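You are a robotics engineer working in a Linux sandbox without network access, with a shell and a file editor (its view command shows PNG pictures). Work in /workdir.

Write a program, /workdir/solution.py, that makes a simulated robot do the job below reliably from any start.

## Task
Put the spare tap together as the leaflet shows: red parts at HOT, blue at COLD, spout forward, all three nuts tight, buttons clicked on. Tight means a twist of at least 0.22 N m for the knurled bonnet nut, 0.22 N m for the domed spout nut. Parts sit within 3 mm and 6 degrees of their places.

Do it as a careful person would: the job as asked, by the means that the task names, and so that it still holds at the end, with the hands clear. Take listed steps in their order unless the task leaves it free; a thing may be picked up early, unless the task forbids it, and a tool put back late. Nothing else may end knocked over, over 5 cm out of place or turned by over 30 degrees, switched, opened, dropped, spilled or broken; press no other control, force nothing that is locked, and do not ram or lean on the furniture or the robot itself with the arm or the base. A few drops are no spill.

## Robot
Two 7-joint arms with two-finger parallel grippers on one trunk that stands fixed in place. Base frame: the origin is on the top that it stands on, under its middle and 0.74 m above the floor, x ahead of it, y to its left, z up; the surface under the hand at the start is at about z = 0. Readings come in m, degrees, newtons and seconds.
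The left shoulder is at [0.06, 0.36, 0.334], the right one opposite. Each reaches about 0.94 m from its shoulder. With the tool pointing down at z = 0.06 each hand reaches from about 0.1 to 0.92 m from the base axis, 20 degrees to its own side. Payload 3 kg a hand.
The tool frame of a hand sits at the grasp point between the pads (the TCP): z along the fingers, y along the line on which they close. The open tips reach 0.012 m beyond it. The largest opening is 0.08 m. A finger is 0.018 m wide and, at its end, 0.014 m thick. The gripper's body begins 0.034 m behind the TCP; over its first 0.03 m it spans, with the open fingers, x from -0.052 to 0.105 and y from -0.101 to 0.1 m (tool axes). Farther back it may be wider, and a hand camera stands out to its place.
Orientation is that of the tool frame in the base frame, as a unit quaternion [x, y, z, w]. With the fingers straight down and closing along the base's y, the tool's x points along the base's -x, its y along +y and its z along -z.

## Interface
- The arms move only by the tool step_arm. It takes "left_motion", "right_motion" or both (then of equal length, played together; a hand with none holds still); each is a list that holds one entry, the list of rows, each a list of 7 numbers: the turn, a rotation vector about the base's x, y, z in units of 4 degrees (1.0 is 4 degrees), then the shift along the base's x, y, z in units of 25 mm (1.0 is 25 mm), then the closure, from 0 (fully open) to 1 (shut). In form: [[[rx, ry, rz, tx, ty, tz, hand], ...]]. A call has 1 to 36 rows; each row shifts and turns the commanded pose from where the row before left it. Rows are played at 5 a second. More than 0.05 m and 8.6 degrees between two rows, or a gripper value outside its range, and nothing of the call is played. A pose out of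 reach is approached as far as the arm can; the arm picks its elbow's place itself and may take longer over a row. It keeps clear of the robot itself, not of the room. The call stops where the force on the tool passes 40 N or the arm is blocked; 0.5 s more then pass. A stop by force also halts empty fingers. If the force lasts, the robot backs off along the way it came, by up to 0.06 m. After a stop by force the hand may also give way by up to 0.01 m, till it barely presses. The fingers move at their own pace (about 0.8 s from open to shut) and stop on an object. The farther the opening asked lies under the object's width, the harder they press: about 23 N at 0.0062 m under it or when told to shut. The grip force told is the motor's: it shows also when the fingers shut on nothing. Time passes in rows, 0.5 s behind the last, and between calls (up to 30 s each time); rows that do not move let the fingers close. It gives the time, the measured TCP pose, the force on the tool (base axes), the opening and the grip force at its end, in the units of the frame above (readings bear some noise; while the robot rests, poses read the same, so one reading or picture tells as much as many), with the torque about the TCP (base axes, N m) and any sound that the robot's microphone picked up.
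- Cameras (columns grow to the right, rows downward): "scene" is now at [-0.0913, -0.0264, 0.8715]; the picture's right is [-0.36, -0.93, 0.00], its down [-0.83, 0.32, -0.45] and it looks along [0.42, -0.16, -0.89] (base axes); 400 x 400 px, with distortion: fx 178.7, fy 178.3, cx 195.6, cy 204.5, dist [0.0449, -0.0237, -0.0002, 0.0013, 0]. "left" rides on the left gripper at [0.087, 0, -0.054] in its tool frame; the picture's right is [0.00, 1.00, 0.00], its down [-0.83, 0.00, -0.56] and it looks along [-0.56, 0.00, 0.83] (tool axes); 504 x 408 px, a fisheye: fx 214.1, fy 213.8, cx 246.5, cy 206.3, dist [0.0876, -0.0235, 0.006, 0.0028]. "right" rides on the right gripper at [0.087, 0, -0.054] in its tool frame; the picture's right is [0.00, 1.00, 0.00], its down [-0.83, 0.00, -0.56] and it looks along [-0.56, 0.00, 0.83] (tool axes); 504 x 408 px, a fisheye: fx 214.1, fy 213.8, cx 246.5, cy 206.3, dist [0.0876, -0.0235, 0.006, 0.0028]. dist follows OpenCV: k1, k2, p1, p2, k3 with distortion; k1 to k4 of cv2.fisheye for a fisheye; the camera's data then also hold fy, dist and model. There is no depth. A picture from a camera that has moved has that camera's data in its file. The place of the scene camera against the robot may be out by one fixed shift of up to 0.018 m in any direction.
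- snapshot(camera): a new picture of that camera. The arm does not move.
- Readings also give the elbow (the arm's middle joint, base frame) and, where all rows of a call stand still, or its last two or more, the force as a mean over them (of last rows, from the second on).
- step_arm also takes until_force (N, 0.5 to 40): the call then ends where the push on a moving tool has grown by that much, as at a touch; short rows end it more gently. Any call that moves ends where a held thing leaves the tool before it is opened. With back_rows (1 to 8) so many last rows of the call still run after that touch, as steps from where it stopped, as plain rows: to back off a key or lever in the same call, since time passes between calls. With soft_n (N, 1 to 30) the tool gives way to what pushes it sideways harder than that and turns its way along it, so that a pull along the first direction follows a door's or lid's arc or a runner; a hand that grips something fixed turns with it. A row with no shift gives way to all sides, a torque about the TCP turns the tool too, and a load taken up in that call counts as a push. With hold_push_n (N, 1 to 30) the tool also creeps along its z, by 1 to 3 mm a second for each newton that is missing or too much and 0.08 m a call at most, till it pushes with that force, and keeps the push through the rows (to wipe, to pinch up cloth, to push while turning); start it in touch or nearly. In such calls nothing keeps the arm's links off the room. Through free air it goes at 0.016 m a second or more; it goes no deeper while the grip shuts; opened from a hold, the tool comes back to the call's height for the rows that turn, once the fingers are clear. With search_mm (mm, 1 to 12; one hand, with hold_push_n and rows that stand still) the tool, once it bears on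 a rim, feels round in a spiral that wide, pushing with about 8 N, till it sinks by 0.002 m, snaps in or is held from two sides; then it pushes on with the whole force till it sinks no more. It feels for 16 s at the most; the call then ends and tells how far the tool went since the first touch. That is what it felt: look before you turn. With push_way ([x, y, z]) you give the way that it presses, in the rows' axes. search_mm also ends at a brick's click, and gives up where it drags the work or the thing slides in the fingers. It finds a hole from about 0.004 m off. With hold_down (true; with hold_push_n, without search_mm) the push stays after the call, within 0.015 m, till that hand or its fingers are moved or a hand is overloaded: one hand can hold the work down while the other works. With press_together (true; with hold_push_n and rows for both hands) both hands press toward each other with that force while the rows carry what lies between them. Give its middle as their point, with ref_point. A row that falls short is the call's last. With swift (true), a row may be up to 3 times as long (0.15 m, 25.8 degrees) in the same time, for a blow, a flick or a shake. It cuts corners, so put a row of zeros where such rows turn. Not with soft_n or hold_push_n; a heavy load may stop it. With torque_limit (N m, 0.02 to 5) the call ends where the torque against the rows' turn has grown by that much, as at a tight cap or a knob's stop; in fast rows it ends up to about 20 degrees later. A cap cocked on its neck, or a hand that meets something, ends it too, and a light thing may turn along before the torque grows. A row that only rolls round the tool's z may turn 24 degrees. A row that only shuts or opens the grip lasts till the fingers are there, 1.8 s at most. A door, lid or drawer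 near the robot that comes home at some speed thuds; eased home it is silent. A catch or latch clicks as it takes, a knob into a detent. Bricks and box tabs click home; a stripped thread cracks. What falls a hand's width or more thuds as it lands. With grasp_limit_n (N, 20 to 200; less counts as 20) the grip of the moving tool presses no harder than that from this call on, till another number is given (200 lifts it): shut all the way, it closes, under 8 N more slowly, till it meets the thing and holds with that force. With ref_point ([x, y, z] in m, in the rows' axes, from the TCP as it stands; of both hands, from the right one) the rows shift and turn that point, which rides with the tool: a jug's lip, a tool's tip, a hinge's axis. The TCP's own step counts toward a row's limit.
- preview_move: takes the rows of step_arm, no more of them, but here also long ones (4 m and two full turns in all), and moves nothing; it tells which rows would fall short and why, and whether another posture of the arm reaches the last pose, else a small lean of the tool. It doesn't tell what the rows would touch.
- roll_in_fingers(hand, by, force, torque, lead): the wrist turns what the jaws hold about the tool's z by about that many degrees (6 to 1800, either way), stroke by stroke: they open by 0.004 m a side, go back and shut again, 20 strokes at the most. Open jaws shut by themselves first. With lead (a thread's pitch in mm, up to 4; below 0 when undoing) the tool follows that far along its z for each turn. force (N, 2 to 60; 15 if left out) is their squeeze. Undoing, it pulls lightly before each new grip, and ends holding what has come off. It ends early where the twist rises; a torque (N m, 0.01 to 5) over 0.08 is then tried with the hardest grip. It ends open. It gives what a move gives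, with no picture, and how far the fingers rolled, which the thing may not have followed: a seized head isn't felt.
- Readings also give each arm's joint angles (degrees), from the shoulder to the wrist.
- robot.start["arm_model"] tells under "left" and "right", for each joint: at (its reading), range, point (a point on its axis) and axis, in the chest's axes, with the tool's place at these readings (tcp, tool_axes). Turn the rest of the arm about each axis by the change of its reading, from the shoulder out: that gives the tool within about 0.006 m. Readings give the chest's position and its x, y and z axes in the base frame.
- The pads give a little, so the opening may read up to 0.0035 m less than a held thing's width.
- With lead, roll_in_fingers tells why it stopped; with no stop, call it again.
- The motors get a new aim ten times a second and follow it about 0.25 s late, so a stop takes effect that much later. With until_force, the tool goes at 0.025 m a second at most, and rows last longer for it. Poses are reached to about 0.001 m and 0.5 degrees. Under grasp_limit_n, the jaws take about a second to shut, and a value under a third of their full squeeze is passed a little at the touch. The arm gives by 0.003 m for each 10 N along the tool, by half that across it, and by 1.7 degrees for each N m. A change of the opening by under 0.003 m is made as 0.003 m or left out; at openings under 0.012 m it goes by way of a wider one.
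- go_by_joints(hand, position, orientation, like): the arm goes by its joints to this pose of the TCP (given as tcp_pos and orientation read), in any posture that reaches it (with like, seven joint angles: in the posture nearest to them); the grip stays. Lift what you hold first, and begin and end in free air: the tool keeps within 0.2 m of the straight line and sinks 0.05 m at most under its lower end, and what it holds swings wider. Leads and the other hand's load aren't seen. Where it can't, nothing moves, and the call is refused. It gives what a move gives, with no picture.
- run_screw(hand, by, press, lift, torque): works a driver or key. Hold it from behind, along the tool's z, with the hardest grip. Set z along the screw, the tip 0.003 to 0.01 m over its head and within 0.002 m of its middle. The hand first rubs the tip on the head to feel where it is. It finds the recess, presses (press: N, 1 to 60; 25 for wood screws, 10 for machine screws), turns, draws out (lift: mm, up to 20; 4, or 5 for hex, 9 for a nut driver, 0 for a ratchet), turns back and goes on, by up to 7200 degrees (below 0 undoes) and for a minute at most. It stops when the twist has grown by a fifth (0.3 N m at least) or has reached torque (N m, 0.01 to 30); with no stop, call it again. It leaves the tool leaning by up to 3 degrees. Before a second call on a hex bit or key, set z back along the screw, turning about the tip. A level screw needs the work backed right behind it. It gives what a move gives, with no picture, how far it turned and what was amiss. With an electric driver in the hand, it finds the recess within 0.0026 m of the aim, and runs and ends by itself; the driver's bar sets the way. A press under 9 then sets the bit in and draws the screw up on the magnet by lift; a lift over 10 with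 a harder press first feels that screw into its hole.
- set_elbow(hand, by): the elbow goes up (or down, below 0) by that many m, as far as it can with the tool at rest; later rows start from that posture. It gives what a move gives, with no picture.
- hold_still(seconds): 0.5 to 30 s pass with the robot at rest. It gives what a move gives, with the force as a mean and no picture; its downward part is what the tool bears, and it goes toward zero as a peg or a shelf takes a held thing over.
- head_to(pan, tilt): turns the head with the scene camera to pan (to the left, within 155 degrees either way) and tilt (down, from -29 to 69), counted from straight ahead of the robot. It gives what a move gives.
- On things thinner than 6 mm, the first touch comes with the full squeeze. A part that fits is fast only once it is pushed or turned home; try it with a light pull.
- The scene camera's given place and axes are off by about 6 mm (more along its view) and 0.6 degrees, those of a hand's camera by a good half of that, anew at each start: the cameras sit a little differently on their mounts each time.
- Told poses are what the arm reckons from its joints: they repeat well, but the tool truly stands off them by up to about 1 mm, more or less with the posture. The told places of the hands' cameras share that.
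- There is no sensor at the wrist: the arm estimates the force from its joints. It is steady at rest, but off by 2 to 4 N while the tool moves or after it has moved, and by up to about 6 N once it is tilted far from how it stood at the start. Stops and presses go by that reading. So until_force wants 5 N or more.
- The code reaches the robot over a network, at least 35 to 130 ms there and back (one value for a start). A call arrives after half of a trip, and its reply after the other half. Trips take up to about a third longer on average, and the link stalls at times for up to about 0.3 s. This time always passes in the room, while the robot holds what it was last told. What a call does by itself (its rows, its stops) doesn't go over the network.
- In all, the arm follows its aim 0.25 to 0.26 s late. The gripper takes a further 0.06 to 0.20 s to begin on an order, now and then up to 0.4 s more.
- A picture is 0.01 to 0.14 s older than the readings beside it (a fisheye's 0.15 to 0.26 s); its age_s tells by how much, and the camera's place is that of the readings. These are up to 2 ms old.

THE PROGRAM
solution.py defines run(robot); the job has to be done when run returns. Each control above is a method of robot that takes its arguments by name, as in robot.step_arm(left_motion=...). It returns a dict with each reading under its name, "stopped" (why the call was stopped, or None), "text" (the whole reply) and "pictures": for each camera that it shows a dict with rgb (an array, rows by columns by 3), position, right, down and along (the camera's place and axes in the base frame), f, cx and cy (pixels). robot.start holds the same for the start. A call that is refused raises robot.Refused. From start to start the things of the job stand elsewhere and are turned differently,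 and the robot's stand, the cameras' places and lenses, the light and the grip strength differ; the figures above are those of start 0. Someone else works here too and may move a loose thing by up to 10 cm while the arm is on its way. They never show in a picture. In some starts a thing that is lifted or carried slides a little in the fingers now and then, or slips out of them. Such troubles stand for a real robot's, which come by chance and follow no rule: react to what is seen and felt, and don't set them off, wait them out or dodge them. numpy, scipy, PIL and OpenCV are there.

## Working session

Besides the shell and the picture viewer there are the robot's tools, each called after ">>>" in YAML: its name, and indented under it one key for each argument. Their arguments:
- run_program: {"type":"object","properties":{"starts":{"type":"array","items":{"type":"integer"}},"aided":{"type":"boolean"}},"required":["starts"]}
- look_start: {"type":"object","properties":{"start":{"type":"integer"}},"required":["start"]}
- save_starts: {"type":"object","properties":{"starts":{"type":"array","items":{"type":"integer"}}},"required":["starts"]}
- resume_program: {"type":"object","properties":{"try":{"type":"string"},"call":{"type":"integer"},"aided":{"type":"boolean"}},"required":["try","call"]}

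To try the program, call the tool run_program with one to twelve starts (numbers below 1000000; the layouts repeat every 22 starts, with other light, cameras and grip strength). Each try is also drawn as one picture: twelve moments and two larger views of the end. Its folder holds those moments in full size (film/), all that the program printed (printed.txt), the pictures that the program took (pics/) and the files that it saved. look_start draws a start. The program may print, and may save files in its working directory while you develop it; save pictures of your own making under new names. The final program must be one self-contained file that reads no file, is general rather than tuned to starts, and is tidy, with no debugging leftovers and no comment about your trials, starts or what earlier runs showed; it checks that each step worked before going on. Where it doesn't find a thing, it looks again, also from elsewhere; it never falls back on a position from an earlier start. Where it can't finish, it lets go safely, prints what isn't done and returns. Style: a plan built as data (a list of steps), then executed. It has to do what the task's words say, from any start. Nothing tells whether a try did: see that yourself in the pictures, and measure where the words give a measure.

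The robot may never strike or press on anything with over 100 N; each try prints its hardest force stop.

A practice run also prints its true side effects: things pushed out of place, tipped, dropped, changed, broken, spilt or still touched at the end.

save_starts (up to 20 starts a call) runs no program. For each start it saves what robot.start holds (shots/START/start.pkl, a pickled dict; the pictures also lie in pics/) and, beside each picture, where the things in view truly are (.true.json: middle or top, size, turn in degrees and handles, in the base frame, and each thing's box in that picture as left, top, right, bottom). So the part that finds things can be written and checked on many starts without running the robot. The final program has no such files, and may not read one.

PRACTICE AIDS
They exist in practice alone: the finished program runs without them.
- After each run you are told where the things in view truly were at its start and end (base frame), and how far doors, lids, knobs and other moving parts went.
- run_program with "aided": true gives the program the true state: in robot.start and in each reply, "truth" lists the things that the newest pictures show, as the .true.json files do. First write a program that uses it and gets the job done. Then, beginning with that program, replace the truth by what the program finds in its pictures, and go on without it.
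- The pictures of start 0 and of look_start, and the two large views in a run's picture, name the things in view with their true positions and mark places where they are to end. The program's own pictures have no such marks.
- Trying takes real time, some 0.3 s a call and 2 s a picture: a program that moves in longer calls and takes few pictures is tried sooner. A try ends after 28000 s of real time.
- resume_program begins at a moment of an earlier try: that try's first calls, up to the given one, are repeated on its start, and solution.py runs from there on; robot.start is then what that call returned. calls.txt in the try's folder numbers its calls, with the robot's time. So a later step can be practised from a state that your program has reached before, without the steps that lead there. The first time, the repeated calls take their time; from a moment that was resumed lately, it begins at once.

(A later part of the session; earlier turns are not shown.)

```bash
cd /workdir; cat src/a_head.py src/g_arm.py src/h_bench.py
```

```text
"""Assemble the spare tap as its leaflet shows.

The hand cameras survey the table, find the tap and calibrate themselves on
its three brass ports. The leaflet is held as a list of steps; each step finds
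its part, picks it, fits it and checks the result before the next one begins.

Lengths are in metres and angles in degrees, in the robot's base frame, unless
a table says millimetres.
"""
import collections
import copy
import functools
import itertools
from dataclasses import dataclass, field, replace

import cv2
import numpy as np
from scipy import ndimage, stats
from scipy.spatial.transform import Rotation

MM = 0.001
UP = np.array([0.0, 0.0, 1.0])


class Trouble(Exception):
    """Something did not go as it should; the step may be tried again."""


# ---------------------------------------------------------------- geometry

def vec(*values):
    return np.array(values, float)


def unit(v):
    return v / (np.linalg.norm(v, axis=-1, keepdims=True) + 1e-12)


def cross(a, b):
    return a[..., [1, 2, 0]] * b[..., [2, 0, 1]] - a[..., [2, 0, 1]] * b[..., [1, 2, 0]]


def length(v):
    return float(np.linalg.norm(v))


def turn(axis, degrees):
    """Rotation matrix about 'x', 'y', 'z' or a vector."""
    axis = np.eye(3)["xyz".index(axis)] if isinstance(axis, str) else unit(axis)
    return Rotation.from_rotvec(axis * degrees, degrees=True).as_matrix()


def wrap(degrees):
    return (degrees + 180.0) % 360.0 - 180.0


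def bearing(v):
    return float(np.degrees(np.arctan2(v[1], v[0])))


def angle_between(a, b):
    return float(np.degrees(np.arccos(np.clip(unit(a) @ unit(b), -1, 1))))


def angle_apart(one, other):
    """Between two orientations."""
    return float(np.degrees(Rotation.from_matrix(one @ other.T).magnitude()))


@dataclass
class Pose:
    """A place and an orientation; a @ b puts b, given in a's frame, into a's parent frame."""
    p: np.ndarray
    R: np.ndarray = field(default_factory=lambda: np.eye(3))

    def __matmul__(self, other):
        if isinstance(other, Pose):
            return Pose(self.p + self.R @ other.p, self.R @ other.R)
        return self.p + np.asarray(other) @ self.R.T

    def __add__(self, shift):
        return Pose(self.p + shift, self.R)

    def inverse(self):
        return Pose(-self.R.T @ self.p, self.R.T)

    def local(self, points):
        return (np.asarray(points) - self.p) @ self.R

    def nudged(self, change):
        """Shifted by change[:3] and turned about its own origin by change[3:] (radians)."""
        return Pose(self.p + change[:3], Rotation.from_rotvec(change[3:]).as_matrix() @ self.R)


def pointing_down(yaw=0.0, pitch=0.0, roll=0.0):
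    """Tool orientation; the camera looks along yaw, and pitch raises it over the fingers."""
    return turn("z", yaw) @ turn("x", roll) @ turn("y", pitch) @ np.diag([-1.0, 1.0, -1.0])


# ---------------------------------------------------------------- arms

FULL_OPENING = 0.08
WRIST_BACK, WRIST_ASIDE = 0.207, 0.088      # the wrist's centre from the TCP
WRIST_REACH = (0.215, 0.712)                # of the wrist's centre from the shoulder
TWIST_RANGE = 150.0                         # either side of the middle
TUCKED = 0.36                               # from the shoulder, for a swing round it


def straight(start, goal, stride=0.03, swing=7.5):
    """Poses on the straight way to the goal, a row apart."""
    spin = Rotation.from_matrix(goal.R @ start.R.T).as_rotvec()
    count = max(1, int(np.ceil(max(length(goal.p - start.p) / stride, np.degrees(length(spin)) / swing))))
    return [start.nudged(np.concatenate([goal.p - start.p, spin]) * k / count) for k in range(1, count + 1)]


def camera_at(place, orientation):
    """The tool's pose that puts its camera at this place."""
    return Pose(place - orientation @ CAMERA_MOUNT.p, orientation)


class Arm:
    """One arm: its readings, its reach, its moves and its camera."""

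    def __init__(self, robot, side):
        self.robot, self.side = robot, side
        self.sign = 1 if side == "left" else -1
        self.shoulder = np.array(robot.start["chest position"]) + robot.start["arm_model"][side]["point"][0]
        self.twist_middle = -45.0 * self.sign
        self.parking = self.from_polar((60 * self.sign, TUCKED, 0.36, 0, 0, 0))
        self.correction, self.gain = np.zeros(6), np.ones(3)
        self.closure = 0.0
        self.held = None        # a sighting in the tool's frame
        self.snags = []         # poses that the hand was kept from reaching, each with a cost for trying it again
        self.came_by = []       # the poses of the last journey
        self.heard = ""
        self._read(robot.start)

    def _read(self, reply):
        def value(name):
            return np.array(reply[f"{self.side}_{name}"], float)
        self.pose = Pose(value("tcp_pos"), Rotation.from_quat(value("orientation")).as_matrix())
        self.force, self.opening, self.elbow = value("wrist_force"), float(value("opening")), value("elbow")
        self.clock = reply["time_s"]
        self.heard += "".join(line for line in reply.get("text", "").splitlines() if line.startswith("heard"))
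        return reply.get("stopped")

    # Poses about the shoulder: azimuth, radius, height, lean (two numbers) and twist.

    def polar(self, pose):
        offset = pose.p - self.shoulder
        azimuth = bearing(offset)
        local = turn("z", -azimuth) @ pose.R @ pointing_down()
        lean = unit(cross(UP, local[:, 2])) * angle_between(UP, local[:, 2])
        twist = bearing((Rotation.from_rotvec(-lean, degrees=True).as_matrix() @ local)[:, 0])
        twist = self.twist_middle + wrap(twist - self.twist_middle)
        return vec(azimuth, length(offset[:2]), pose.p[2], lean[0], lean[1], twist)

    def from_polar(self, polar):
        azimuth, radius, height, lean_x, lean_y, twist = polar
        place = self.shoulder * (1, 1, 0) + turn("z", azimuth) @ vec(radius, 0, height)
        lean = Rotation.from_rotvec([lean_x, lean_y, 0], degrees=True).as_matrix()
        return Pose(place, turn("z", azimuth) @ lean @ pointing_down(twist))

    def twist(self, pose):
        """The wrist's twist from the middle of its range."""
        return self.polar(pose)[5] - self.twist_middle

    def wrist(self, pose):
        """Where the wrist's centre is when the tool has this pose."""
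        along = pose.R[:, 2]
        flange = pose.p - WRIST_BACK * along
        outward = unit((flange - self.shoulder) * (1, 1, 0))
        return flange - WRIST_ASIDE * unit(cross(along, cross(UP, outward)))

    def spare_reach(self, pose):
        span = length(self.wrist(pose) - self.shoulder)
        return min(span - WRIST_REACH[0], WRIST_REACH[1] - span)

    def reaches(self, pose):
        return self.spare_reach(pose) > 0 and abs(self.twist(pose)) < TWIST_RANGE

    def within_reach(self, pose):
        """The pose, moved toward or away from the shoulder as far as the reach needs."""
        outward = unit((pose.p - self.shoulder) * (1, 1, 0))
        shifts = sorted(np.arange(-0.3, 0.3, 0.005), key=abs)
        return next((pose + outward * s for s in shifts if self.spare_reach(pose + outward * s) > 0.012), pose)

    def tucked(self, pose):
        """The pose, drawn in toward the shoulder."""
        offset = (pose.p - self.shoulder) * (1, 1, 0)
        return self.within_reach(pose + unit(offset) * min(TUCKED - length(offset), 0))

    def arc(self, start, goal):
        """A way round the shoulder that keeps the wrist's twist within its range."""
        a, b = self.polar(start), self.polar(goal)
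        change = b - a
        shift = np.hypot(np.radians(change[0]) * max(a[1], b[1]), length(change[1:3]))
        lean = np.radians(length(a[3:5]) + length(b[3:5]))
        swing = abs(change[0] + change[5]) + length(change[3:5]) + abs(change[0]) * lean
        count = max(1, int(np.ceil(max(shift / 0.04, swing / 7.8))))
        return [self.from_polar(a + change * k / count) for k in range(1, count + 1)]

    # Moves

    def _motion(self, poses):
        rows, last = [], self.pose
        for pose in poses:
            spin = Rotation.from_matrix(pose.R @ last.R.T).as_rotvec(degrees=True)
            rows.append([*map(float, spin / 4), *map(float, (pose.p - last.p) / 0.025), self.closure])
            last = pose
        return {f"{self.side}_motion": [rows]}

    def can_follow(self, poses):
        samples = poses[::-1][::len(poses) // 30 + 1][::-1]
        return "would fall short" not in self.robot.preview_move(**self._motion(samples))["text"]

    def play(self, poses, give=1.0, **options):
        """Lead the tool through these poses; gives the reason if the move was stopped.

        While the readings agree with the commanded pose, that pose is the steadier of the two and is kept.
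        give widens that agreement for moves in which the work bends the arm.
        """
        for first in range(0, len(poses), 36):
            rows = poses[first:first + 36]
            if first and length(rows[0].p - self.pose.p) > 0.048:
                break
            start, aim = self.pose, rows[-1]
            stopped = self._read(self.robot.step_arm(**self._motion(rows), **options))
            if stopped:
                way = unit(aim.p - start.p)
                aim, give = Pose(start.p + way * ((self.pose.p - start.p) @ way), aim.R), 1.0
            if length(self.pose.p - aim.p) < 1.3 * MM * give and angle_apart(self.pose.R, aim.R) < 0.6 * give:
                self.pose = aim
            if stopped:
                return stopped
        return None

    def follow(self, poses):
        """Move through free air; tells whether the tool got to the last of these poses."""
        stopped = self.play(list(poses) + [poses[-1]])
        if stopped:
            raise Trouble(f"the {self.side} arm was stopped: {stopped}")
        return length(self.pose.p - poses[-1].p) < 0.012

    def move(self, goal, stride=0.03):
        if not self.follow(straight(self.pose, goal, stride)):
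            raise Trouble(f"the {self.side} arm fell short of its aim")

    def snag_cost(self, pose):
        return sum(cost for snag, cost in self.snags if length(pose.p - snag.p) < 0.015 and angle_apart(pose.R, snag.R) < 25)

    def raise_elbow(self):
        """With the elbow swung out the tool stands well off its told place, so the elbow is kept up."""
        across = unit(cross(UP, self.wrist(self.pose) - self.shoulder))
        for _ in range(2):
            if abs((self.elbow - self.shoulder) @ across) > 0.04:
                self._read(self.robot.set_elbow(hand=self.side, by=0.3))

    def feel(self, goal, force, stride):
        """Move slowly until something resists with this force; tells whether it did."""
        return self.play(straight(self.pose, goal, stride), until_force=force) is not None

    def set_opening(self, opening, **options):
        self.closure = float(np.clip(1 - opening / FULL_OPENING, 0, 1))
        self.play([self.pose], give=4, **options)

    def grips(self):
        """Whether the jaws are shut on something as wide as the part that they are to hold."""
        grip = self.held.kind.grip
        return self.closure == 1 and max(grip.width - grip.give, 0.004) < self.opening < self.held.width + 0.002

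    def look(self):
        self.play([self.pose])
        picture = self.robot.snapshot(camera=self.side)["pictures"][self.side]
        return View(picture, self.pose.p, self.opening, self.correction, self.gain)


# ---------------------------------------------------------------- what is where

TAP_BODY = ((-47, -136, 0), (47, 136, 30)), ((-31, -130, 0), (31, 130, 50)), ((-12, -160, 0), (12, 160, 8))
# From the tap: the wall, the shelf on its right and the next job on its left.
SURROUNDINGS = ((284, -700, 0), (400, 800, 900)), ((45, -700, 0), (284, -530, 900)), ((-220, 620, 0), (284, 800, 130))
ROBOT_POST = ((-120, -33, 0), (83, 33, 110)), ((-40, -40, 0), (26, 40, 900))
ROBOT_FOOT = Shape.turned([(0, 50, 57)])
ARM_FLANGE = (((-100, -98, 0), (25, 98, 22)),)
ARM_BASE = Shape.turned([(0, 140, 76), (140, 420, 64)])
LEVELS = {0.0: 0.0, 0.0135: 0.0135, DECK: 0.05}      # that a part may fall on, each with its height among the fixed things
GRAZE = -0.002      # a last resort, for a hand that feels its way
MARGINS = (GRAZE, 0.0, 0.002, 0.005, 0.010)
BLOCKED = -1.0
HAND_BODY = np.concatenate([box_points(*box, 8 * MM) for box in hand_boxes(0)[:-6]])
WRIST = 0.062 * unit(box_points((-1, -1, -1), (1, 1, 1), 0.25))


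def block_tops(frame, boxes):
    return frame @ np.concatenate([box_points(vec(*low[:2], high[2]) * MM, vec(*high) * MM, 1.4 * MM)
                                   for low, high in boxes])


def stamped(heights, *clouds):
    heights = heights.astype(np.float32)
    for points in clouds:
        np.maximum.at(heights, TABLE.cells(points), points[:, 2])
    return heights


@functools.lru_cache(maxsize=64)
def finger_points(opening):
    return np.concatenate([box_points(*box, 4 * MM) for box in hand_boxes(opening)[-6:]])


def hands_gap(one, other):
    """The room between two hands at these poses, with their jaws half open."""
    boxes = hand_boxes(0.048)
    points = other.local(one @ np.concatenate([HAND_BODY, finger_points(0.048)]))
    points = points[points[:, 2] > -0.13, None]
    return float(np.linalg.norm(np.maximum(boxes[:, 0] - points, points - boxes[:, 1]).clip(0), axis=-1).min(initial=1.0))


class Relief:
    """A height map of what the hands have to keep clear of."""

    def __init__(self, heights):
        heights = cv2.morphologyEx(heights, cv2.MORPH_CLOSE, disc(1))
        self.grown = {}
        for margin in MARGINS:
            grown = (cv2.dilate if margin > 0 else cv2.erode)(heights, disc(round(abs(margin) / TABLE.cell)))
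            self.grown[margin] = np.where(grown > 0, grown + margin, -MM)

    def room(self, points):
        """The widest of the margins by which these points stay clear, or BLOCKED."""
        cells, heights = np.ravel_multi_index(TABLE.cells(points), TABLE.shape), points[:, 2]
        return next((margin for margin in MARGINS[::-1] if (heights > self.grown[margin].take(cells)).all()), BLOCKED)

    def body_room(self, arm, pose):
        points = np.concatenate([pose @ HAND_BODY, arm.wrist(pose) + WRIST])
        return self.room(points) if points[:, 2].min() > 0.005 else BLOCKED


class Bench:
    """What is known about the table: the fixed things, the loose parts and what is on the tap."""

    def __init__(self, tap, arms, views):
        self.tap = tap
        self.loose, self.fitted = [], []
        self.inspected = []     # places that were looked at from close by
        self.shown = np.zeros(TABLE.shape, np.float32)      # the worth of the best view of each cell
        bases = [Pose(arm.shoulder * (1, 1, 0)) for arm in arms]
        self.fixtures = stamped(np.zeros(TABLE.shape), block_tops(tap, TAP_BODY), block_tops(Pose(np.zeros(3)), ROBOT_POST),
                                ROBOT_FOOT.skin, *(block_tops(base, ARM_FLANGE) for base in bases), *(base @ ARM_BASE.skin for base in bases))
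        self.fixtures = stamped(np.maximum(self.fixtures, leaflet_heights(views, TABLE, TABLE.xy[..., 0] < tap.p[0] + 0.045)),
                                block_tops(Pose(tap.p), SURROUNDINGS))
        self.clutter = np.zeros(TABLE.shape)
        self.upset = set()      # the kinds of which a part may have tumbled
        self.false_alarms = []  # things that look like a tumbled part and are none
        self.old_edges = {}     # by level, those of everything but the tap's parts
        self.top = np.zeros(TABLE.shape, bool)      # where the table is known to be, as things stand round it

    def take_stock(self, views):
        """Find the boards, the spout and the small parts."""
        self.screen(views)
        for boxes in (CARTRIDGE_HOLDER, SPOUT_REST):
            frame = find_board(views, TABLE, boxes, self.covered(TABLE))
            if frame:
                self.fixtures = stamped(self.fixtures, block_tops(frame, boxes))
            if frame and boxes is CARTRIDGE_HOLDER:
                self.false_alarms += [Sighting(SEAT, frame @ Pose(vec(x, 0, 0))) for x in HOLDER_HOLES]
        self.note_spout(views, TABLE)
        self.note_parts(views, TABLE)
        parts = self.covered(TABLE, *(seen.skin for seen in self.loose if seen.score > LIKELY)) & ~self.covered(TABLE)
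        self.clutter = clutter(views, TABLE) * (cv2.dilate(cv2.morphologyEx(np.uint8(parts), cv2.MORPH_CLOSE, disc(8)), disc(2)) == 0)
        self.old_edges = {foot: cv2.dilate(edginess(views, TABLE, foot), disc(2)) * ~parts for foot in LEVELS}
        standing = [seen.pose.p for seen in self.loose if seen.score > SURE and seen.kind not in (SEAT, SPOUT)]
        standing = np.concatenate([np.stack(TABLE.cells(np.reshape(standing, (-1, 3))), 1),
                                   np.argwhere((self.fixtures > 0) & (TABLE.xy[..., 0] < self.tap.p[0] + 0.05))])
        hull = cv2.convexHull(standing[:, ::-1].astype(np.int32))
        self.top = cv2.dilate(cv2.fillConvexPoly(np.zeros(TABLE.shape, np.uint8), hull, 1), disc(15)) > 0

    def screen(self, views):
        """Tell the views which cells of the table the fixed things hide from them."""
        heights = stamped(self.fixtures, self.tap @ TAP_BRASS.skin, *(seen.skin for seen in self.fitted))
        points = TABLE.at_height(0.014)
        for view in views:
            rays = points[1::3, 1::3] + np.multiply.outer(np.linspace(0.1, 1, 24) ** 2, view.pose.p - points[1::3, 1::3])
            in_sight = (rays[..., 2] > heights[TABLE.cells(rays)]).all(0)
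            view.in_sight = cv2.resize(np.uint8(in_sight), TABLE.shape[::-1], interpolation=cv2.INTER_NEAREST) > 0
            self.shown = np.maximum(self.shown, np.float32(view.worth(points) * view.shows(points)))

    def blind_spot(self):
        """The open place round the tap that the pictures have shown worst."""
        x, y = np.moveaxis(TABLE.xy - self.tap.p[:2], -1, 0)
        unknown = (cv2.dilate(self.fixtures, disc(5)) == 0) & (np.hypot(x, y) < 0.47) & (x < 0.2) & (y > -0.3) & (TABLE.xy[..., 0] > 0.04)
        for place in self.inspected:
            unknown &= np.linalg.norm(TABLE.xy - place[:2], axis=-1) > 0.07
        worth = cv2.blur(np.minimum(cv2.dilate(self.shown, disc(4)), 6), (21, 21))
        return vec(*TABLE.xy.reshape(-1, 2)[np.where(unknown, worth, np.inf).argmin()], 0)

    def covered(self, grid, *more):
        """The cells of a grid that fixed things, and these clouds of points, cover."""
        return cv2.dilate(stamped(self.fixtures, *more), disc(2))[TABLE.cells(grid.xy)] > 0

    def was_inspected(self, seen):
        return any(length((seen.middle - place)[:2]) < 0.05 for place in self.inspected)

    def believed(self):
        """The sightings but for those doubtful ones that had a close look or may be a piece of the spout."""
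        def in_the_spout(seen):
            return any(other.kind is SPOUT and SPOUT_SHAPE.distance(other.pose.local(seen.core)).min() < 0 for other in self.loose)
        return [seen for seen in self.loose if seen.score > SURE or seen.kind is SPOUT
                or not in_the_spout(seen) and (seen.score > LIKELY or not (seen.examined and self.was_inspected(seen)))]

    def sightings(self, kind):
        """Those that may be a part of this kind, the likeliest first; the tap's own parts lie near it."""
        found = [(seen.score * ramp(length(seen.middle - self.tap.p), 0.72, 0.42), seen) for seen in self.believed() if seen.kind is kind]
        return [seen for odds, seen in sorted(found, key=lambda pair: -pair[0]) if odds > 0.9 * FAINT]

    def note_spout(self, views, grid, last=None):
        seen = views and find_spout(views, grid, self.fixtures, last)
        if seen:
            self.loose = [other for other in self.loose if other.kind is not SPOUT] + [seen]

    def strays(self, views, grid):
        """The parts of upset kinds that these views show on the table, on a board or on the tap's deck."""
        cells, found = TABLE.cells(grid.xy), []
        known = [seen.skin for seen in (*self.loose, *self.fitted) if seen.score > SURE or seen.kind is SPOUT]
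        free = cv2.dilate(stamped(np.zeros(TABLE.shape), self.tap @ TAP_BRASS.skin, *known), disc(3)) == 0
        for foot, edges in self.old_edges.items() if self.upset else ():
            level = free & (abs(self.fixtures - LEVELS[foot]) < 0.005)
            news = (edginess(views, grid, foot) - edges[cells]).clip(0) * level[cells]
            found += [seen for kind in self.upset for seen in sight_strays(views, kind, grid, foot, news)]
        return [seen for seen in found if not any(other.kind is seen.kind and seen.score < max(CERTAIN, other.score)
                                                  and length((other.middle - seen.middle)[:2]) < 0.012 for other in self.false_alarms)]

    def note_parts(self, views, grid):
        """Add what these views show to what is known."""
        spout = [seen.skin for seen in self.sightings(SPOUT)]
        for seen in self.strays(views, grid) + sight_parts(views, grid, self.covered(grid, *spout)):
            rivals = [other for other in self.loose if other.kind is not SPOUT and overlap(seen, other)]
            if all(seen.score > other.score for other in rivals):
                seen.examined = seen.kind not in self.upset
                self.loose = [other for other in self.loose if other not in rivals] + [seen]

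    def forget(self, seen):
        self.loose = [other for other in self.loose if other is not seen]

    def relief(self, without=(), bare_port=None, coming=()):
        """Everything that is there or coming, but for some sightings and for what stands on one port."""
        clouds = [seen.skin for seen in self.believed() if seen not in without]
        for points in (self.tap @ TAP_BRASS.skin, *(seen.skin for seen in (*self.fitted, *coming) if seen not in without)):
            if bare_port:
                points = points[np.linalg.norm((points - self.tap @ PORTS[bare_port])[:, :2], axis=1) > 0.026]
            clouds.append(points)
        return Relief(stamped(self.fixtures, *clouds))
```

```bash
cd /workdir; cat src/i_scout.py; sed -n 1,260p src/j_handle.py
```

```text
# ---------------------------------------------------------------- moving about and looking

SWEEPS = {  # camera places and attitudes (x, y, z, yaw, pitch) that cover the table
    "left": ((0.44, 0.2, 0.36, 0, 20), (0.28, 0.2, 0.3, -20, 30), (0.13, 0.12, 0.3, -60, 30), (0.29, 0.02, 0.3, -30, 25)),
    "right": ((0.44, 0.02, 0.36, 20, 20), (0.44, -0.18, 0.36, 10, 20), (0.3, -0.16, 0.3, 20, 25), (0.15, -0.16, 0.3, 60, 30),
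              (0.44, -0.38, 0.36, 0, 20), (0.26, -0.36, 0.3, 0, 32), (0.2, -0.58, 0.3, -40, 30)),
}
PATIENCE = 4500     # seconds


class Scout:
    """Takes the arms over the table and keeps the bench's record up to date."""

    def __init__(self, robot):
        self.robot = robot
        self.arms = [Arm(robot, "left"), Arm(robot, "right")]
        self.bench = self.worker = self.helper = None
        self.assembled = []     # the parts as they are to end

    @staticmethod
    def is_clear(arm, poses, relief, margin):
        """Whether the hand and what it holds have this much room at all these poses."""
        ahead = finger_points(round(arm.opening if arm.held else FULL_OPENING * (1 - arm.closure), 3))
        if arm.held:
            ahead = np.concatenate([ahead, arm.held.skin[::3]])
        return all(relief.body_room(arm, pose) >= margin and relief.room(pose @ ahead) >= margin for pose in poses)

    def way(self, arm, goal, relief):
        """Poses that lead up, over and down to the goal, clear of everything; or None."""
        def climb(pose, height):
            return [arm.within_reach(pose + UP * rise) for rise in np.arange(0, max(height - pose.p[2], MM), 0.025)]

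        def clear(poses, margin):
            return self.is_clear(arm, poses, relief, margin)
        direct = straight(arm.pose, goal)
        if len(direct) <= 4 and clear(direct, 0.005) and abs(arm.twist(goal) - arm.twist(arm.pose)) < 60:
            return direct
        for margin, tuck, height in [*itertools.product([0.010], (False, True), (0.19, 0.25, 0.31, 0.37, 0.43)),
                                     *itertools.product([0.0], (False, True), [0.34])]:
            up, down = climb(arm.pose, height), climb(goal, height)[::-1]
            stops = [up[-1], arm.tucked(up[-1]), arm.tucked(down[0]), down[0]] if tuck else [up[-1], down[0]]
            over = [arm.within_reach(pose) for a, b in zip(stops, stops[1:]) for pose in arm.arc(a, b)]
            if clear(over, margin) and clear(down[:-1], 0.0 if margin else GRAZE):
                corners = [arm.pose, *up[1:], *over, *down[1:-1], goal]
                return [pose for a, b in zip(corners, corners[1:]) for pose in straight(a, b, 0.046, 8.4)]
        return None

    def route(self, arm, goal, relief=None, onward=()):
        """A clear way to the goal that the arm can follow, and from there on to these poses; or None."""
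        path = self.way(arm, goal, relief or self.bench.relief())
        return path if path and arm.can_follow([*path, *onward]) else None

    def park(self, arm):
        """Take an arm to its place beside the robot; one that is hemmed in first goes back the way it came."""
        while length(arm.pose.p - arm.parking.p) > 0.02 and not self.try_go(arm, arm.parking, alone=False):
            back, arm.came_by = arm.came_by[::-1], []
            if not (back and self.is_clear(arm, back[1:], self.bench.relief(), GRAZE)):
                raise Trouble(f"the {arm.side} arm finds no clear way back")
            arm.follow(straight(arm.pose, back[0]) + back[1:])

    def other(self, arm):
        return self.arms[1 - self.arms.index(arm)]

    def try_go(self, arm, goal, relief=None, onward=(), alone=True):
        """Travel to the goal if there is a route to it; the other arm first gets out of the way."""
        if alone:
            self.park(self.other(arm))
        path = (goal is arm.parking or arm.snag_cost(goal) < np.inf) and self.route(arm, goal, relief, onward)
        if path:
            arm.snags.append((goal, 0 if arm.held else np.inf))
        if not (path and arm.follow(path)):
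            return False
        arm.snags.pop()
        arm.came_by = path[int(np.argmax([pose.p[2] for pose in path])):]
        arm.raise_elbow()
        return True

    def sweep(self, shift=(0, 0, 0)):
        """Pictures of the whole table, by arm, taken from above everything that stands on it."""
        views = {}
        for arm in self.arms:
            arm.closure = 0.0
            if self.bench:
                self.park(arm)
            arm.move(arm.within_reach(arm.pose + UP * max(0.36 - arm.pose.p[2], 0)))
            arm.move(arm.tucked(arm.pose))
        for arm in self.arms[::-1]:
            arm.follow(arm.arc(arm.pose, arm.parking))
        for arm in self.arms:
            views[arm] = []
            for *place, yaw, pitch in SWEEPS[arm.side]:
                goal = camera_at(vec(*place) + shift, pointing_down(yaw, pitch))
                arm.follow(arm.arc(arm.pose, arm.within_reach(goal)))
                arm.raise_elbow()
                views[arm].append(arm.look())
            arm.move(arm.tucked(arm.pose))
            arm.follow(arm.arc(arm.pose, arm.parking))
        return views

    def survey(self):
        """Find the tap, calibrate both cameras on it and take stock of the table."""
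        for shift in ((0, 0, 0), (-0.04, 0.05, 0.04)):
            views = self.sweep(shift)
            everything = [view for arm in self.arms for view in views[arm]]
            tap = find_tap(everything)
            if tap:
                break
        else:
            raise Trouble("the tap is nowhere to be seen")
        self.worker, self.helper = sorted(self.arms, key=lambda arm: length(arm.shoulder - tap.p))
        for arm in self.arms:
            arm.gain = white_balance(views[arm], tap)
            for view in views[arm]:
                view.balance(arm.gain)
        self.bench = Bench(tap, self.arms, everything)
        close = {arm: self.round_the_tap(arm) for arm in (self.helper, self.worker)}
        for arm, doubt in ((self.worker, 0.005), (self.helper, 0.0003)):
            arm.correction, tap, share = calibrate(close[arm] + nearest_views(views[arm], tap.p, 3), tap, doubt)
            if arm is self.worker and share < 0.15:
                raise Trouble("the tap's ports do not show clearly enough")
            for view in views[arm] + close[arm]:
                view.correct(arm.correction)
            if arm is self.worker:
                self.bench = Bench(tap, self.arms, everything)
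        beyond = self.peek(tap @ vec(0, -0.26, 0), 180)
        self.bench.take_stock(everything + close[self.worker] + [beyond] * bool(beyond))

    def round_the_tap(self, arm):
        """Pictures of the tap's ports from all sides."""
        views = []
        stops = (("hot", -135), ("post", -80), ("cold", -25), ("post", 25), ("hot", 80), ("cold", 135))
        for port, twist in stops if arm is self.worker else stops[::2]:
            place = self.bench.tap @ (PORTS[port] * (1, 1, 0) + UP * 0.16)
            yaw = bearing(place - arm.shoulder) + arm.twist_middle + twist
            if self.try_go(arm, arm.within_reach(Pose(place, pointing_down(yaw)))):
                views.append(arm.look())
        return views

    def peek(self, point, heading, aside=0.07, height=0.24):
        """A picture of this point from the side that the heading names; or None."""
        if self.worker.clock > PATIENCE:
            raise Trouble("the job has taken too long")
        place = point * (1, 1, 0) + turn("z", heading) @ vec(aside, 0, height)
        relief = self.bench.relief()
        poses = [camera_at(place, pointing_down(yaw, pitch)) for yaw in range(0, 360, 30) for pitch in (10, 25, 40)]
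        harmless = [pose for pose in poses
                    if pose.p[2] > 0.07 or self.bench.clutter[TABLE.cells(pose @ finger_points(FULL_OPENING))].mean() < 0.1]

        def poor_sight(pose):
            sight, fingers = point - place, pose @ finger_points(FULL_OPENING) - place
            past_a_finger = angle_between(fingers[(unit(fingers) @ sight).argmax()], sight)
            return angle_between((pose @ CAMERA_MOUNT).R[:, 2], sight) + 35 * ramp(past_a_finger, 14, 4)
        for arm in (self.worker, self.helper):
            if arm.held:
                continue
            arm.closure = 0.0
            poses = [pose for pose in harmless if arm.reaches(pose) and self.is_clear(arm, [pose], relief, 0.01)]
            poses.sort(key=lambda pose: poor_sight(pose) + 0.15 * abs(arm.twist(pose) - arm.twist(arm.pose)))
            if any(self.try_go(arm, pose, relief) for pose in poses[:3]):
                return arm.look()
        return None

    def scan(self, point, first_heading=0):
        """Pictures of this point from three sides; the parts that they show are noted."""
        views = [view for k in range(3) for view in [self.peek(point, first_heading + 120 * k)] if view]
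        self.bench.inspected.append(point)
        self.bench.screen(views)
        self.bench.note_parts(views, Grid.around(point, 0.17, TABLE.cell))
        return views

    def look_twice(self, arm, point, relief):
        """Pictures of this point from straight above, if there is room for that, and from where the hand is."""
        start = arm.pose
        shift = (point - (start @ CAMERA_MOUNT).p) * (1, 1, 0)
        for share, rise in itertools.product((1.0, 0.6), (0.02, 0.05, 0.08)) if length(shift) > 0.025 else ():
            raised = start + UP * rise
            path = straight(start, raised) + straight(raised, raised + share * shift)
            if all(map(arm.reaches, path)) and self.is_clear(arm, path, relief, 0.005) and arm.can_follow(path):
                arm.follow(path)
                view = arm.look()
                arm.follow(path[-2::-1] + [start])
                return [view, arm.look()]
        return [arm.look()]


# ---------------------------------------------------------------- taking up and setting down

PLAY = 0.010                        # of the open jaws round a part
TIGHT_JAWS = (0.004, 0.0), (0.012, -0.004), (0.012, 0.004)      # where room is short: play, and how far off the middle
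RAKING_JAWS = (0.02, -0.008), (0.02, 0.008), (0.034, -0.015), (0.034, 0.015)      # one finger draws the part in
AWKWARD = 12.0                      # a cost from which a better way is worth a search
BASE_CLEARANCE = 0.094              # that the robot keeps between a hand's body and the axis of an arm's base
MOST_ROLL = 27                      # of a grip in which the spout can be set down upright
STAND_OFF = 0.13                    # of a hand from the spout before and after it is passed on
LIFT = 0.04                         # from a grasp to the pose from which the hand looks and comes down
FINGER_COST = {BLOCKED: np.inf, GRAZE: 24.0, 0.0: 12.0, 0.002: 4.0, 0.005: 1.5, 0.010: 0.0}
BODY_COST = {BLOCKED: np.inf, GRAZE: 32.0, 0.0: 16.0, 0.002: 9.0, 0.005: 2.5, 0.010: 0.0}


@dataclass
class Approach:
    """A way to come down to a part: the tool's pose in the part's frame, and the jaws' opening.

    To take the part up, grasp is that pose once the jaws have shut, and suits tells whether it can be fitted so.
    To shove it along the table, the tool goes on by the vector shove, and may bear on it with so many newtons.
    """
    cost: float
    arm: Arm
    entry: Pose
    opening: float
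    grasp: Pose = None
    suits: bool = False
    shove: np.ndarray = None
    bears: float = 0.0

    def goal(self, seen):
        return seen.pose @ self.entry

    def hover(self, seen):
        return self.arm.within_reach(self.goal(seen) + UP * LIFT)


def least_cost(approaches):
    return min((approach.cost for approach in approaches), default=np.inf)


def unlike(approaches):
    """The approaches without those that are much like a better one."""
    kept = []
    for approach in approaches:
        if all(other.arm is not approach.arm or angle_apart(other.entry.R, approach.entry.R) > 14 for other in kept):
            kept.append(approach)
            yield approach


def part_grasp(kind, pitch, aside):
    """The tool's pose on an upright part, with the fingertips' lowest corner at the grip's height."""
    R = pointing_down(0, pitch)
    aside = np.clip(aside - np.clip(pitch / 4, -5, 5) * MM, -6 * MM, 6 * MM)
    rise = max((aside - corner) * R[2, 0] for corner in (-0.009, 0.009))
    return Pose(UP * (kind.grip.height + rise) - R @ vec(aside, 0, 0.012), R)


def shoving_poses(seen, way):
    """Poses of the open hand for a shove, each with the force that it bears down with.

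    One fingertip is in the hole of a ring or of the spout's hub, low behind a part, or on top of a squat one.
    """
    top, ahead = max(seen.pose.p, seen.pose @ (UP * seen.kind.height), key=lambda point: point[2]), unit(way)
    stands = abs(seen.pose.R[2, 2]) > 0.9
    if seen.kind in (RING, SPOUT):
        tips = [(top - UP * min(0.008, seen.kind.height - 0.002), yaw, 0) for yaw in range(0, 360, 15) if stands]
    else:
        behind = seen.middle * (1, 1, 0) - ahead * (((seen.middle - seen.skin) @ ahead).max() + 0.012) + UP * seen.skin[:, 2].min()
        tips = [(behind + UP * 0.004 + cross(UP, ahead) * off, yaw, 0)
                for yaw in range(0, 360, 15) for off in ((0,) if yaw % 90 else (0, -0.004, 0.004))]
        tips += [(top + UP * MM + ahead * seen.kind.radius / 2, yaw, 6) for yaw in range(0, 360, 30) if stands and seen.kind.height < seen.kind.radius]
    for (tip, yaw, bears), side, pitch in itertools.product(tips, (-1, 1), (-15, 0, 15, 25, 35, 45, 54)):
        R = pointing_down(bearing(way) + yaw, pitch)
        yield Pose(tip - R @ vec(-0.009 * np.sign(pitch), side * (FULL_OPENING / 2 + 0.007), 0.012), R), bears


def shoved(seen, way):
    """A part after a shove; the spout's nozzle trails after its hub."""
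    tail = 2 * (seen.middle - seen.pose.p)
    swing = bearing(tail - way) - bearing(tail) if seen.kind is SPOUT else 0
    return replace(seen, pose=Pose(seen.pose.p + way, turn("z", swing) @ seen.pose.R))


def tube_grasp(station, roll, yaw=0.0, pitch=0.0):
    """The tool's pose on the spout's tube; at yaw 0 the camera is on the side of the hub."""
    R = turn("x", roll) @ pointing_down(yaw, pitch)
    return TUBE @ Pose(vec(station, 0, 0) - R @ vec(0, 0, 0.003), R)


def roll_round_tube(grasp):
    behind = -TUBE.R.T @ grasp.R[:, 2]
    return float(np.degrees(np.arctan2(-behind[1], behind[2])))


def level_roll(spout):
    """The roll round the tube of a grip from straight above."""
    return roll_round_tube(Pose(np.zeros(3), spout.R.T @ pointing_down()))


def part_grasps(seen, tight):
    """Ways to grip a small part, each as (cost, grasp, whether it suits the fitting)."""
    grip = seen.kind.grip
    pitches = (-22, -15, -7, 0, 7, 14, 21, 28, 35, 40, 45, 50) if tight else (-15, 0, 10, 20, 30, 40)
    for pitch, aside in itertools.product(pitches, (-4, 0, 4) if tight else (0,)):
        grasp = part_grasp(seen.kind, pitch, aside * MM)
        suits = abs(pitch) <= grip.lean and (aside == 0 or grip.lean > 0)
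        for yaw in range(0, 360, 5 if tight else 10):
            yield abs(pitch) / 12 + abs(aside) / 4, Pose(np.zeros(3), turn("z", yaw)) @ grasp, suits


def release(held):
    """The pose over the origin in which to let go of a part: as upright as the hand's room over the table allows."""
    if not held.fallen:
        return settled(held.kind, SPOUT_AT_REST if held.kind is SPOUT else np.eye(3))
    options = []
    for pitch in range(-51, 67, 3):
        tool = Pose(np.zeros(3), pointing_down(0, pitch))
        foot, tips, body = ((tool @ points)[:, 2].min() for points in (held.skin, finger_points(0), HAND_BODY))
        floor = min(foot, tips, body - 0.008)
        if foot - floor < 0.007:
            options.append(settled(held.kind, tool.R @ held.pose.R) + UP * (foot - floor))
    return max(options, key=lambda pose: pose.R[2, 2])


def righting_grasps(seen, tight):
    """The same for a fallen part, which is gripped across its axis and is righted by a change of the hand's pitch."""
    axis, height = seen.pose.R[:, 2], seen.kind.height
    point, ground = seen.pose @ (UP * max(height / 2, height - 0.014)), seen.skin[:, 2].min()
    stands, upside_down = abs(axis[2]) > 0.7, axis[2] < -0.7
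    for yaw, pitch in itertools.product((0,) if stands else (bearing(axis), bearing(-axis)), range(-27, 58, 6)):
        R = pointing_down(yaw, pitch)
        pose = Pose(point - 0.006 * R[:, 2], R)
        grasp = seen.pose.inverse() @ (pose + UP * max(ground + 0.001 - (pose @ finger_points(0))[:, 2].min(), 0))
        if seen.kind.shape.distance(grasp @ HAND_BODY).min() > 0.003:
            lean = angle_between(release(replace(seen, pose=grasp.inverse())).R[:, 2], UP) - 90 * upside_down
            for spin in range(0, 360, 10) if stands else (0,):
                yield max(lean - 6, 0) / 2, Pose(np.zeros(3), turn("z", spin)) @ grasp, False


def sees_through_hub(grasp):
    """Whether the camera looks down the hub's bore in this grip, as it must to lead the spout onto its post."""
    camera = grasp @ CAMERA_MOUNT.p
    return length(camera[:2]) < 0.011 and camera[2] > 0.07 and abs(roll_round_tube(grasp)) < 11


def spout_grasps(seen, tight):
    """The same for the spout, which is gripped by its tube."""
    level = level_roll(seen.pose)
    grasps = [(abs(station - 0.075) / 0.01 + abs(pitch - 18) / 10 + abs(roll) / 5, tube_grasp(station, roll, 0, pitch))
              for station, roll, pitch in itertools.product((0.067, 0.075, 0.083), (-8, 0, 8), (10, 18, 26)) if abs(level) < 40]
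    stations = np.arange(0.03, 0.125, 0.01) if tight else (0.04, 0.055, 0.07, 0.09)
    for station, lean, yaw, pitch in itertools.product(stations, range(-30, 31, 10), (0, 180), range(-15, 50, 15)):
        cost = abs(station - 0.05) / 0.02 + abs(pitch - 5) / 15 + min(abs(wrap(level + lean)), 35) / 15 + abs(lean) / 30
        cost += 6 * (abs(level) < 50 and abs(level + lean) > MOST_ROLL)
        grasps.append((cost, tube_grasp(station, level + lean, yaw, pitch)))
    return [(cost, grasp, sees_through_hub(grasp)) for cost, grasp in grasps
            if SPOUT_SHAPE.distance(grasp @ HAND_BODY[::3]).min() > 0.004]


def next_grasp(seen):
    """The grasp in which a part is to be taken up from where it rests, or None if any side will do."""
    if seen.kind is SPOUT:
        return tube_grasp(0.075, 0, 0, 18)
    return min(righting_grasps(seen, False), key=lambda option: option[0])[1] if abs(seen.pose.R[2, 2]) < 0.7 else None


class Handler(Scout):
    """Finds parts, takes them up and sets them aside."""

    def __init__(self, robot):
        super().__init__(robot)
        self.spout_moved = False
        self.missed = []        # places where a close look did not show the part
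        self.searched = collections.Counter()       # by kind, how many searches have been made for the step in hand

    def rate(self, seen, relief, tight=False, jaws=((PLAY, 0.0),)):
        """The approaches to a part that an arm reaches and that have room."""
        width, grasps = seen.width, spout_grasps if seen.kind is SPOUT else righting_grasps if seen.fallen else part_grasps
        for cost, grasp, suits in grasps(seen, tight):
            for play, off in jaws:
                entry = grasp @ Pose(vec(0, off, 0))
                pose = seen.pose @ entry
                fingers = pose @ finger_points(width + play)
                room = FINGER_COST[relief.room(fingers)]
                if room == np.inf or off and relief.room(seen.core + off * pose.R[:, 1]) < 0:
                    continue
                total = cost + room + 3 * tight + abs(off) / 0.001 + self.finger_cost(seen, fingers)
                for arm in self.arms:
                    fits = suits and arm is self.worker and abs(off) < 0.005
                    extra = self.arm_cost(arm, pose, relief) + 6 * (not fits)
                    if extra < np.inf:
                        yield Approach(total + extra, arm, entry, width + play, grasp, fits)

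    def finger_cost(self, seen, fingers):
        """For fingers that come down on something unknown."""
        low = fingers[fingers[:, 2] < 0.022]
        low = low[seen.kind.shape.distance(seen.pose.local(low)) > 0.009]
        return 5 * self.bench.clutter[TABLE.cells(low)].sum() / (len(low) + 30)

    def arm_cost(self, arm, pose, relief):
        """For a pose near the arm's limits, near the other arm, with little room for the hand or like one that has failed."""
        if (spare := arm.spare_reach(pose)) < 0 or (twist := abs(arm.twist(pose))) > TWIST_RANGE:
            return np.inf
        other = self.other(arm)
        base = min((arm.shoulder[:2], other.shoulder[:2]), key=lambda base: length(pose.p[:2] - base))
        if length(pose.p[:2] - base) < 0.22 and np.hypot(*((pose @ HAND_BODY)[:, :2] - base).T).min() < BASE_CLEARANCE:
            return np.inf
        return (BODY_COST[relief.body_room(arm, pose)] + twist / 150 + 4 * ramp(spare, 0.025, 0) + 2 * (arm is self.helper)
                + 4 * ramp(arm.spare_reach(pose + UP * LIFT), 0.012, 0)
                + 16 * ramp(length(arm.wrist(pose) - other.shoulder), 0.32, 0.2) + arm.snag_cost(pose))

    def approaches(self, seen, without=(), coming=()):
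        """The ways to take up a part, the best first."""
        relief = self.bench.relief(without=[seen, *without], coming=coming)
        found = list(self.rate(seen, relief))
        for jaws, awkward in ((TIGHT_JAWS, AWKWARD), (RAKING_JAWS, 2 * AWKWARD)):
            if least_cost(found) > awkward:
                found += self.rate(seen, relief, True, jaws)
        return sorted(found, key=lambda approach: approach.cost)

    def shoves(self, seen):
        """The ways to shove a part to where the fixed things leave room to take it up, the best first."""
        bench, found = self.bench, []
        fixed, others, everything = (bench.relief(without=things) for things in (bench.loose, [seen], []))
        for heading, distance in itertools.product(range(0, 360, 30 if seen.kind is SPOUT else 15), (0.025, 0.045, 0.07)):
            way = turn("z", heading) @ vec(distance, 0, 0)
            shifts = np.linspace(0, way, 6)
            if others.room(np.concatenate([shoved(seen, shift).core for shift in shifts[1:]])) < 0:
                continue
            then = least_cost(self.rate(shoved(seen, way), fixed))
            for pose, bears in shoving_poses(seen, way) if then < np.inf else ():
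                fingers = pose @ finger_points(FULL_OPENING)
                room = FINGER_COST[others.room(np.concatenate(fingers + shifts[:, None]))]
                if room == np.inf or seen.kind is not RING and everything.room(np.concatenate([fingers, pose @ HAND_BODY])) == BLOCKED:
                    continue
                for arm in self.arms:
                    cost = max(self.arm_cost(arm, pose + shift, others) for shift in shifts[::5])
                    cost += then + room + 5 * bears + distance / 0.02 + self.finger_cost(seen, fingers)
                    cost += 8 * abs(np.sin(np.radians(2 * (bearing(pose.R[:, 1]) - heading)))) * (seen.kind not in (RING, SPOUT))
                    if cost < np.inf:
                        found.append(Approach(cost, arm, seen.pose.inverse() @ pose, FULL_OPENING, shove=way + unit(way) * 0.004, bears=bears))
        return sorted(found, key=lambda approach: approach.cost)

    def look_closely(self, arm, seen, relief):
        """The part as the hand's camera sees it now, or None if it is not there."""
        views = self.look_twice(arm, seen.middle, relief)
        if seen.kind is SPOUT:
            now = fit_spout(views, seen.pose, (3, 2))
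            return now if now.score > FAINT and length(now.middle - seen.middle) < 0.006 else None
        self.bench.screen(views)
        views = [view for view in views if view.shows(seen.middle[None])[0]] or views
        now = sight_among(views, seen.kind, [seen.pose], 0.006)[0] if seen.fallen else sight_again(views, seen)
        return now if now.score > (FAINT if seen.fallen else 0.36) else None

    def come_down(self, seen, approaches):
        """Bring a hand down to a part by the first approach that has a way; gives that, or None if the part has gone."""
        bench, kind = self.bench, seen.kind
        relief, everything = bench.relief(without=[seen]), bench.relief()
        for approach in itertools.islice(unlike(approaches), 40):
```

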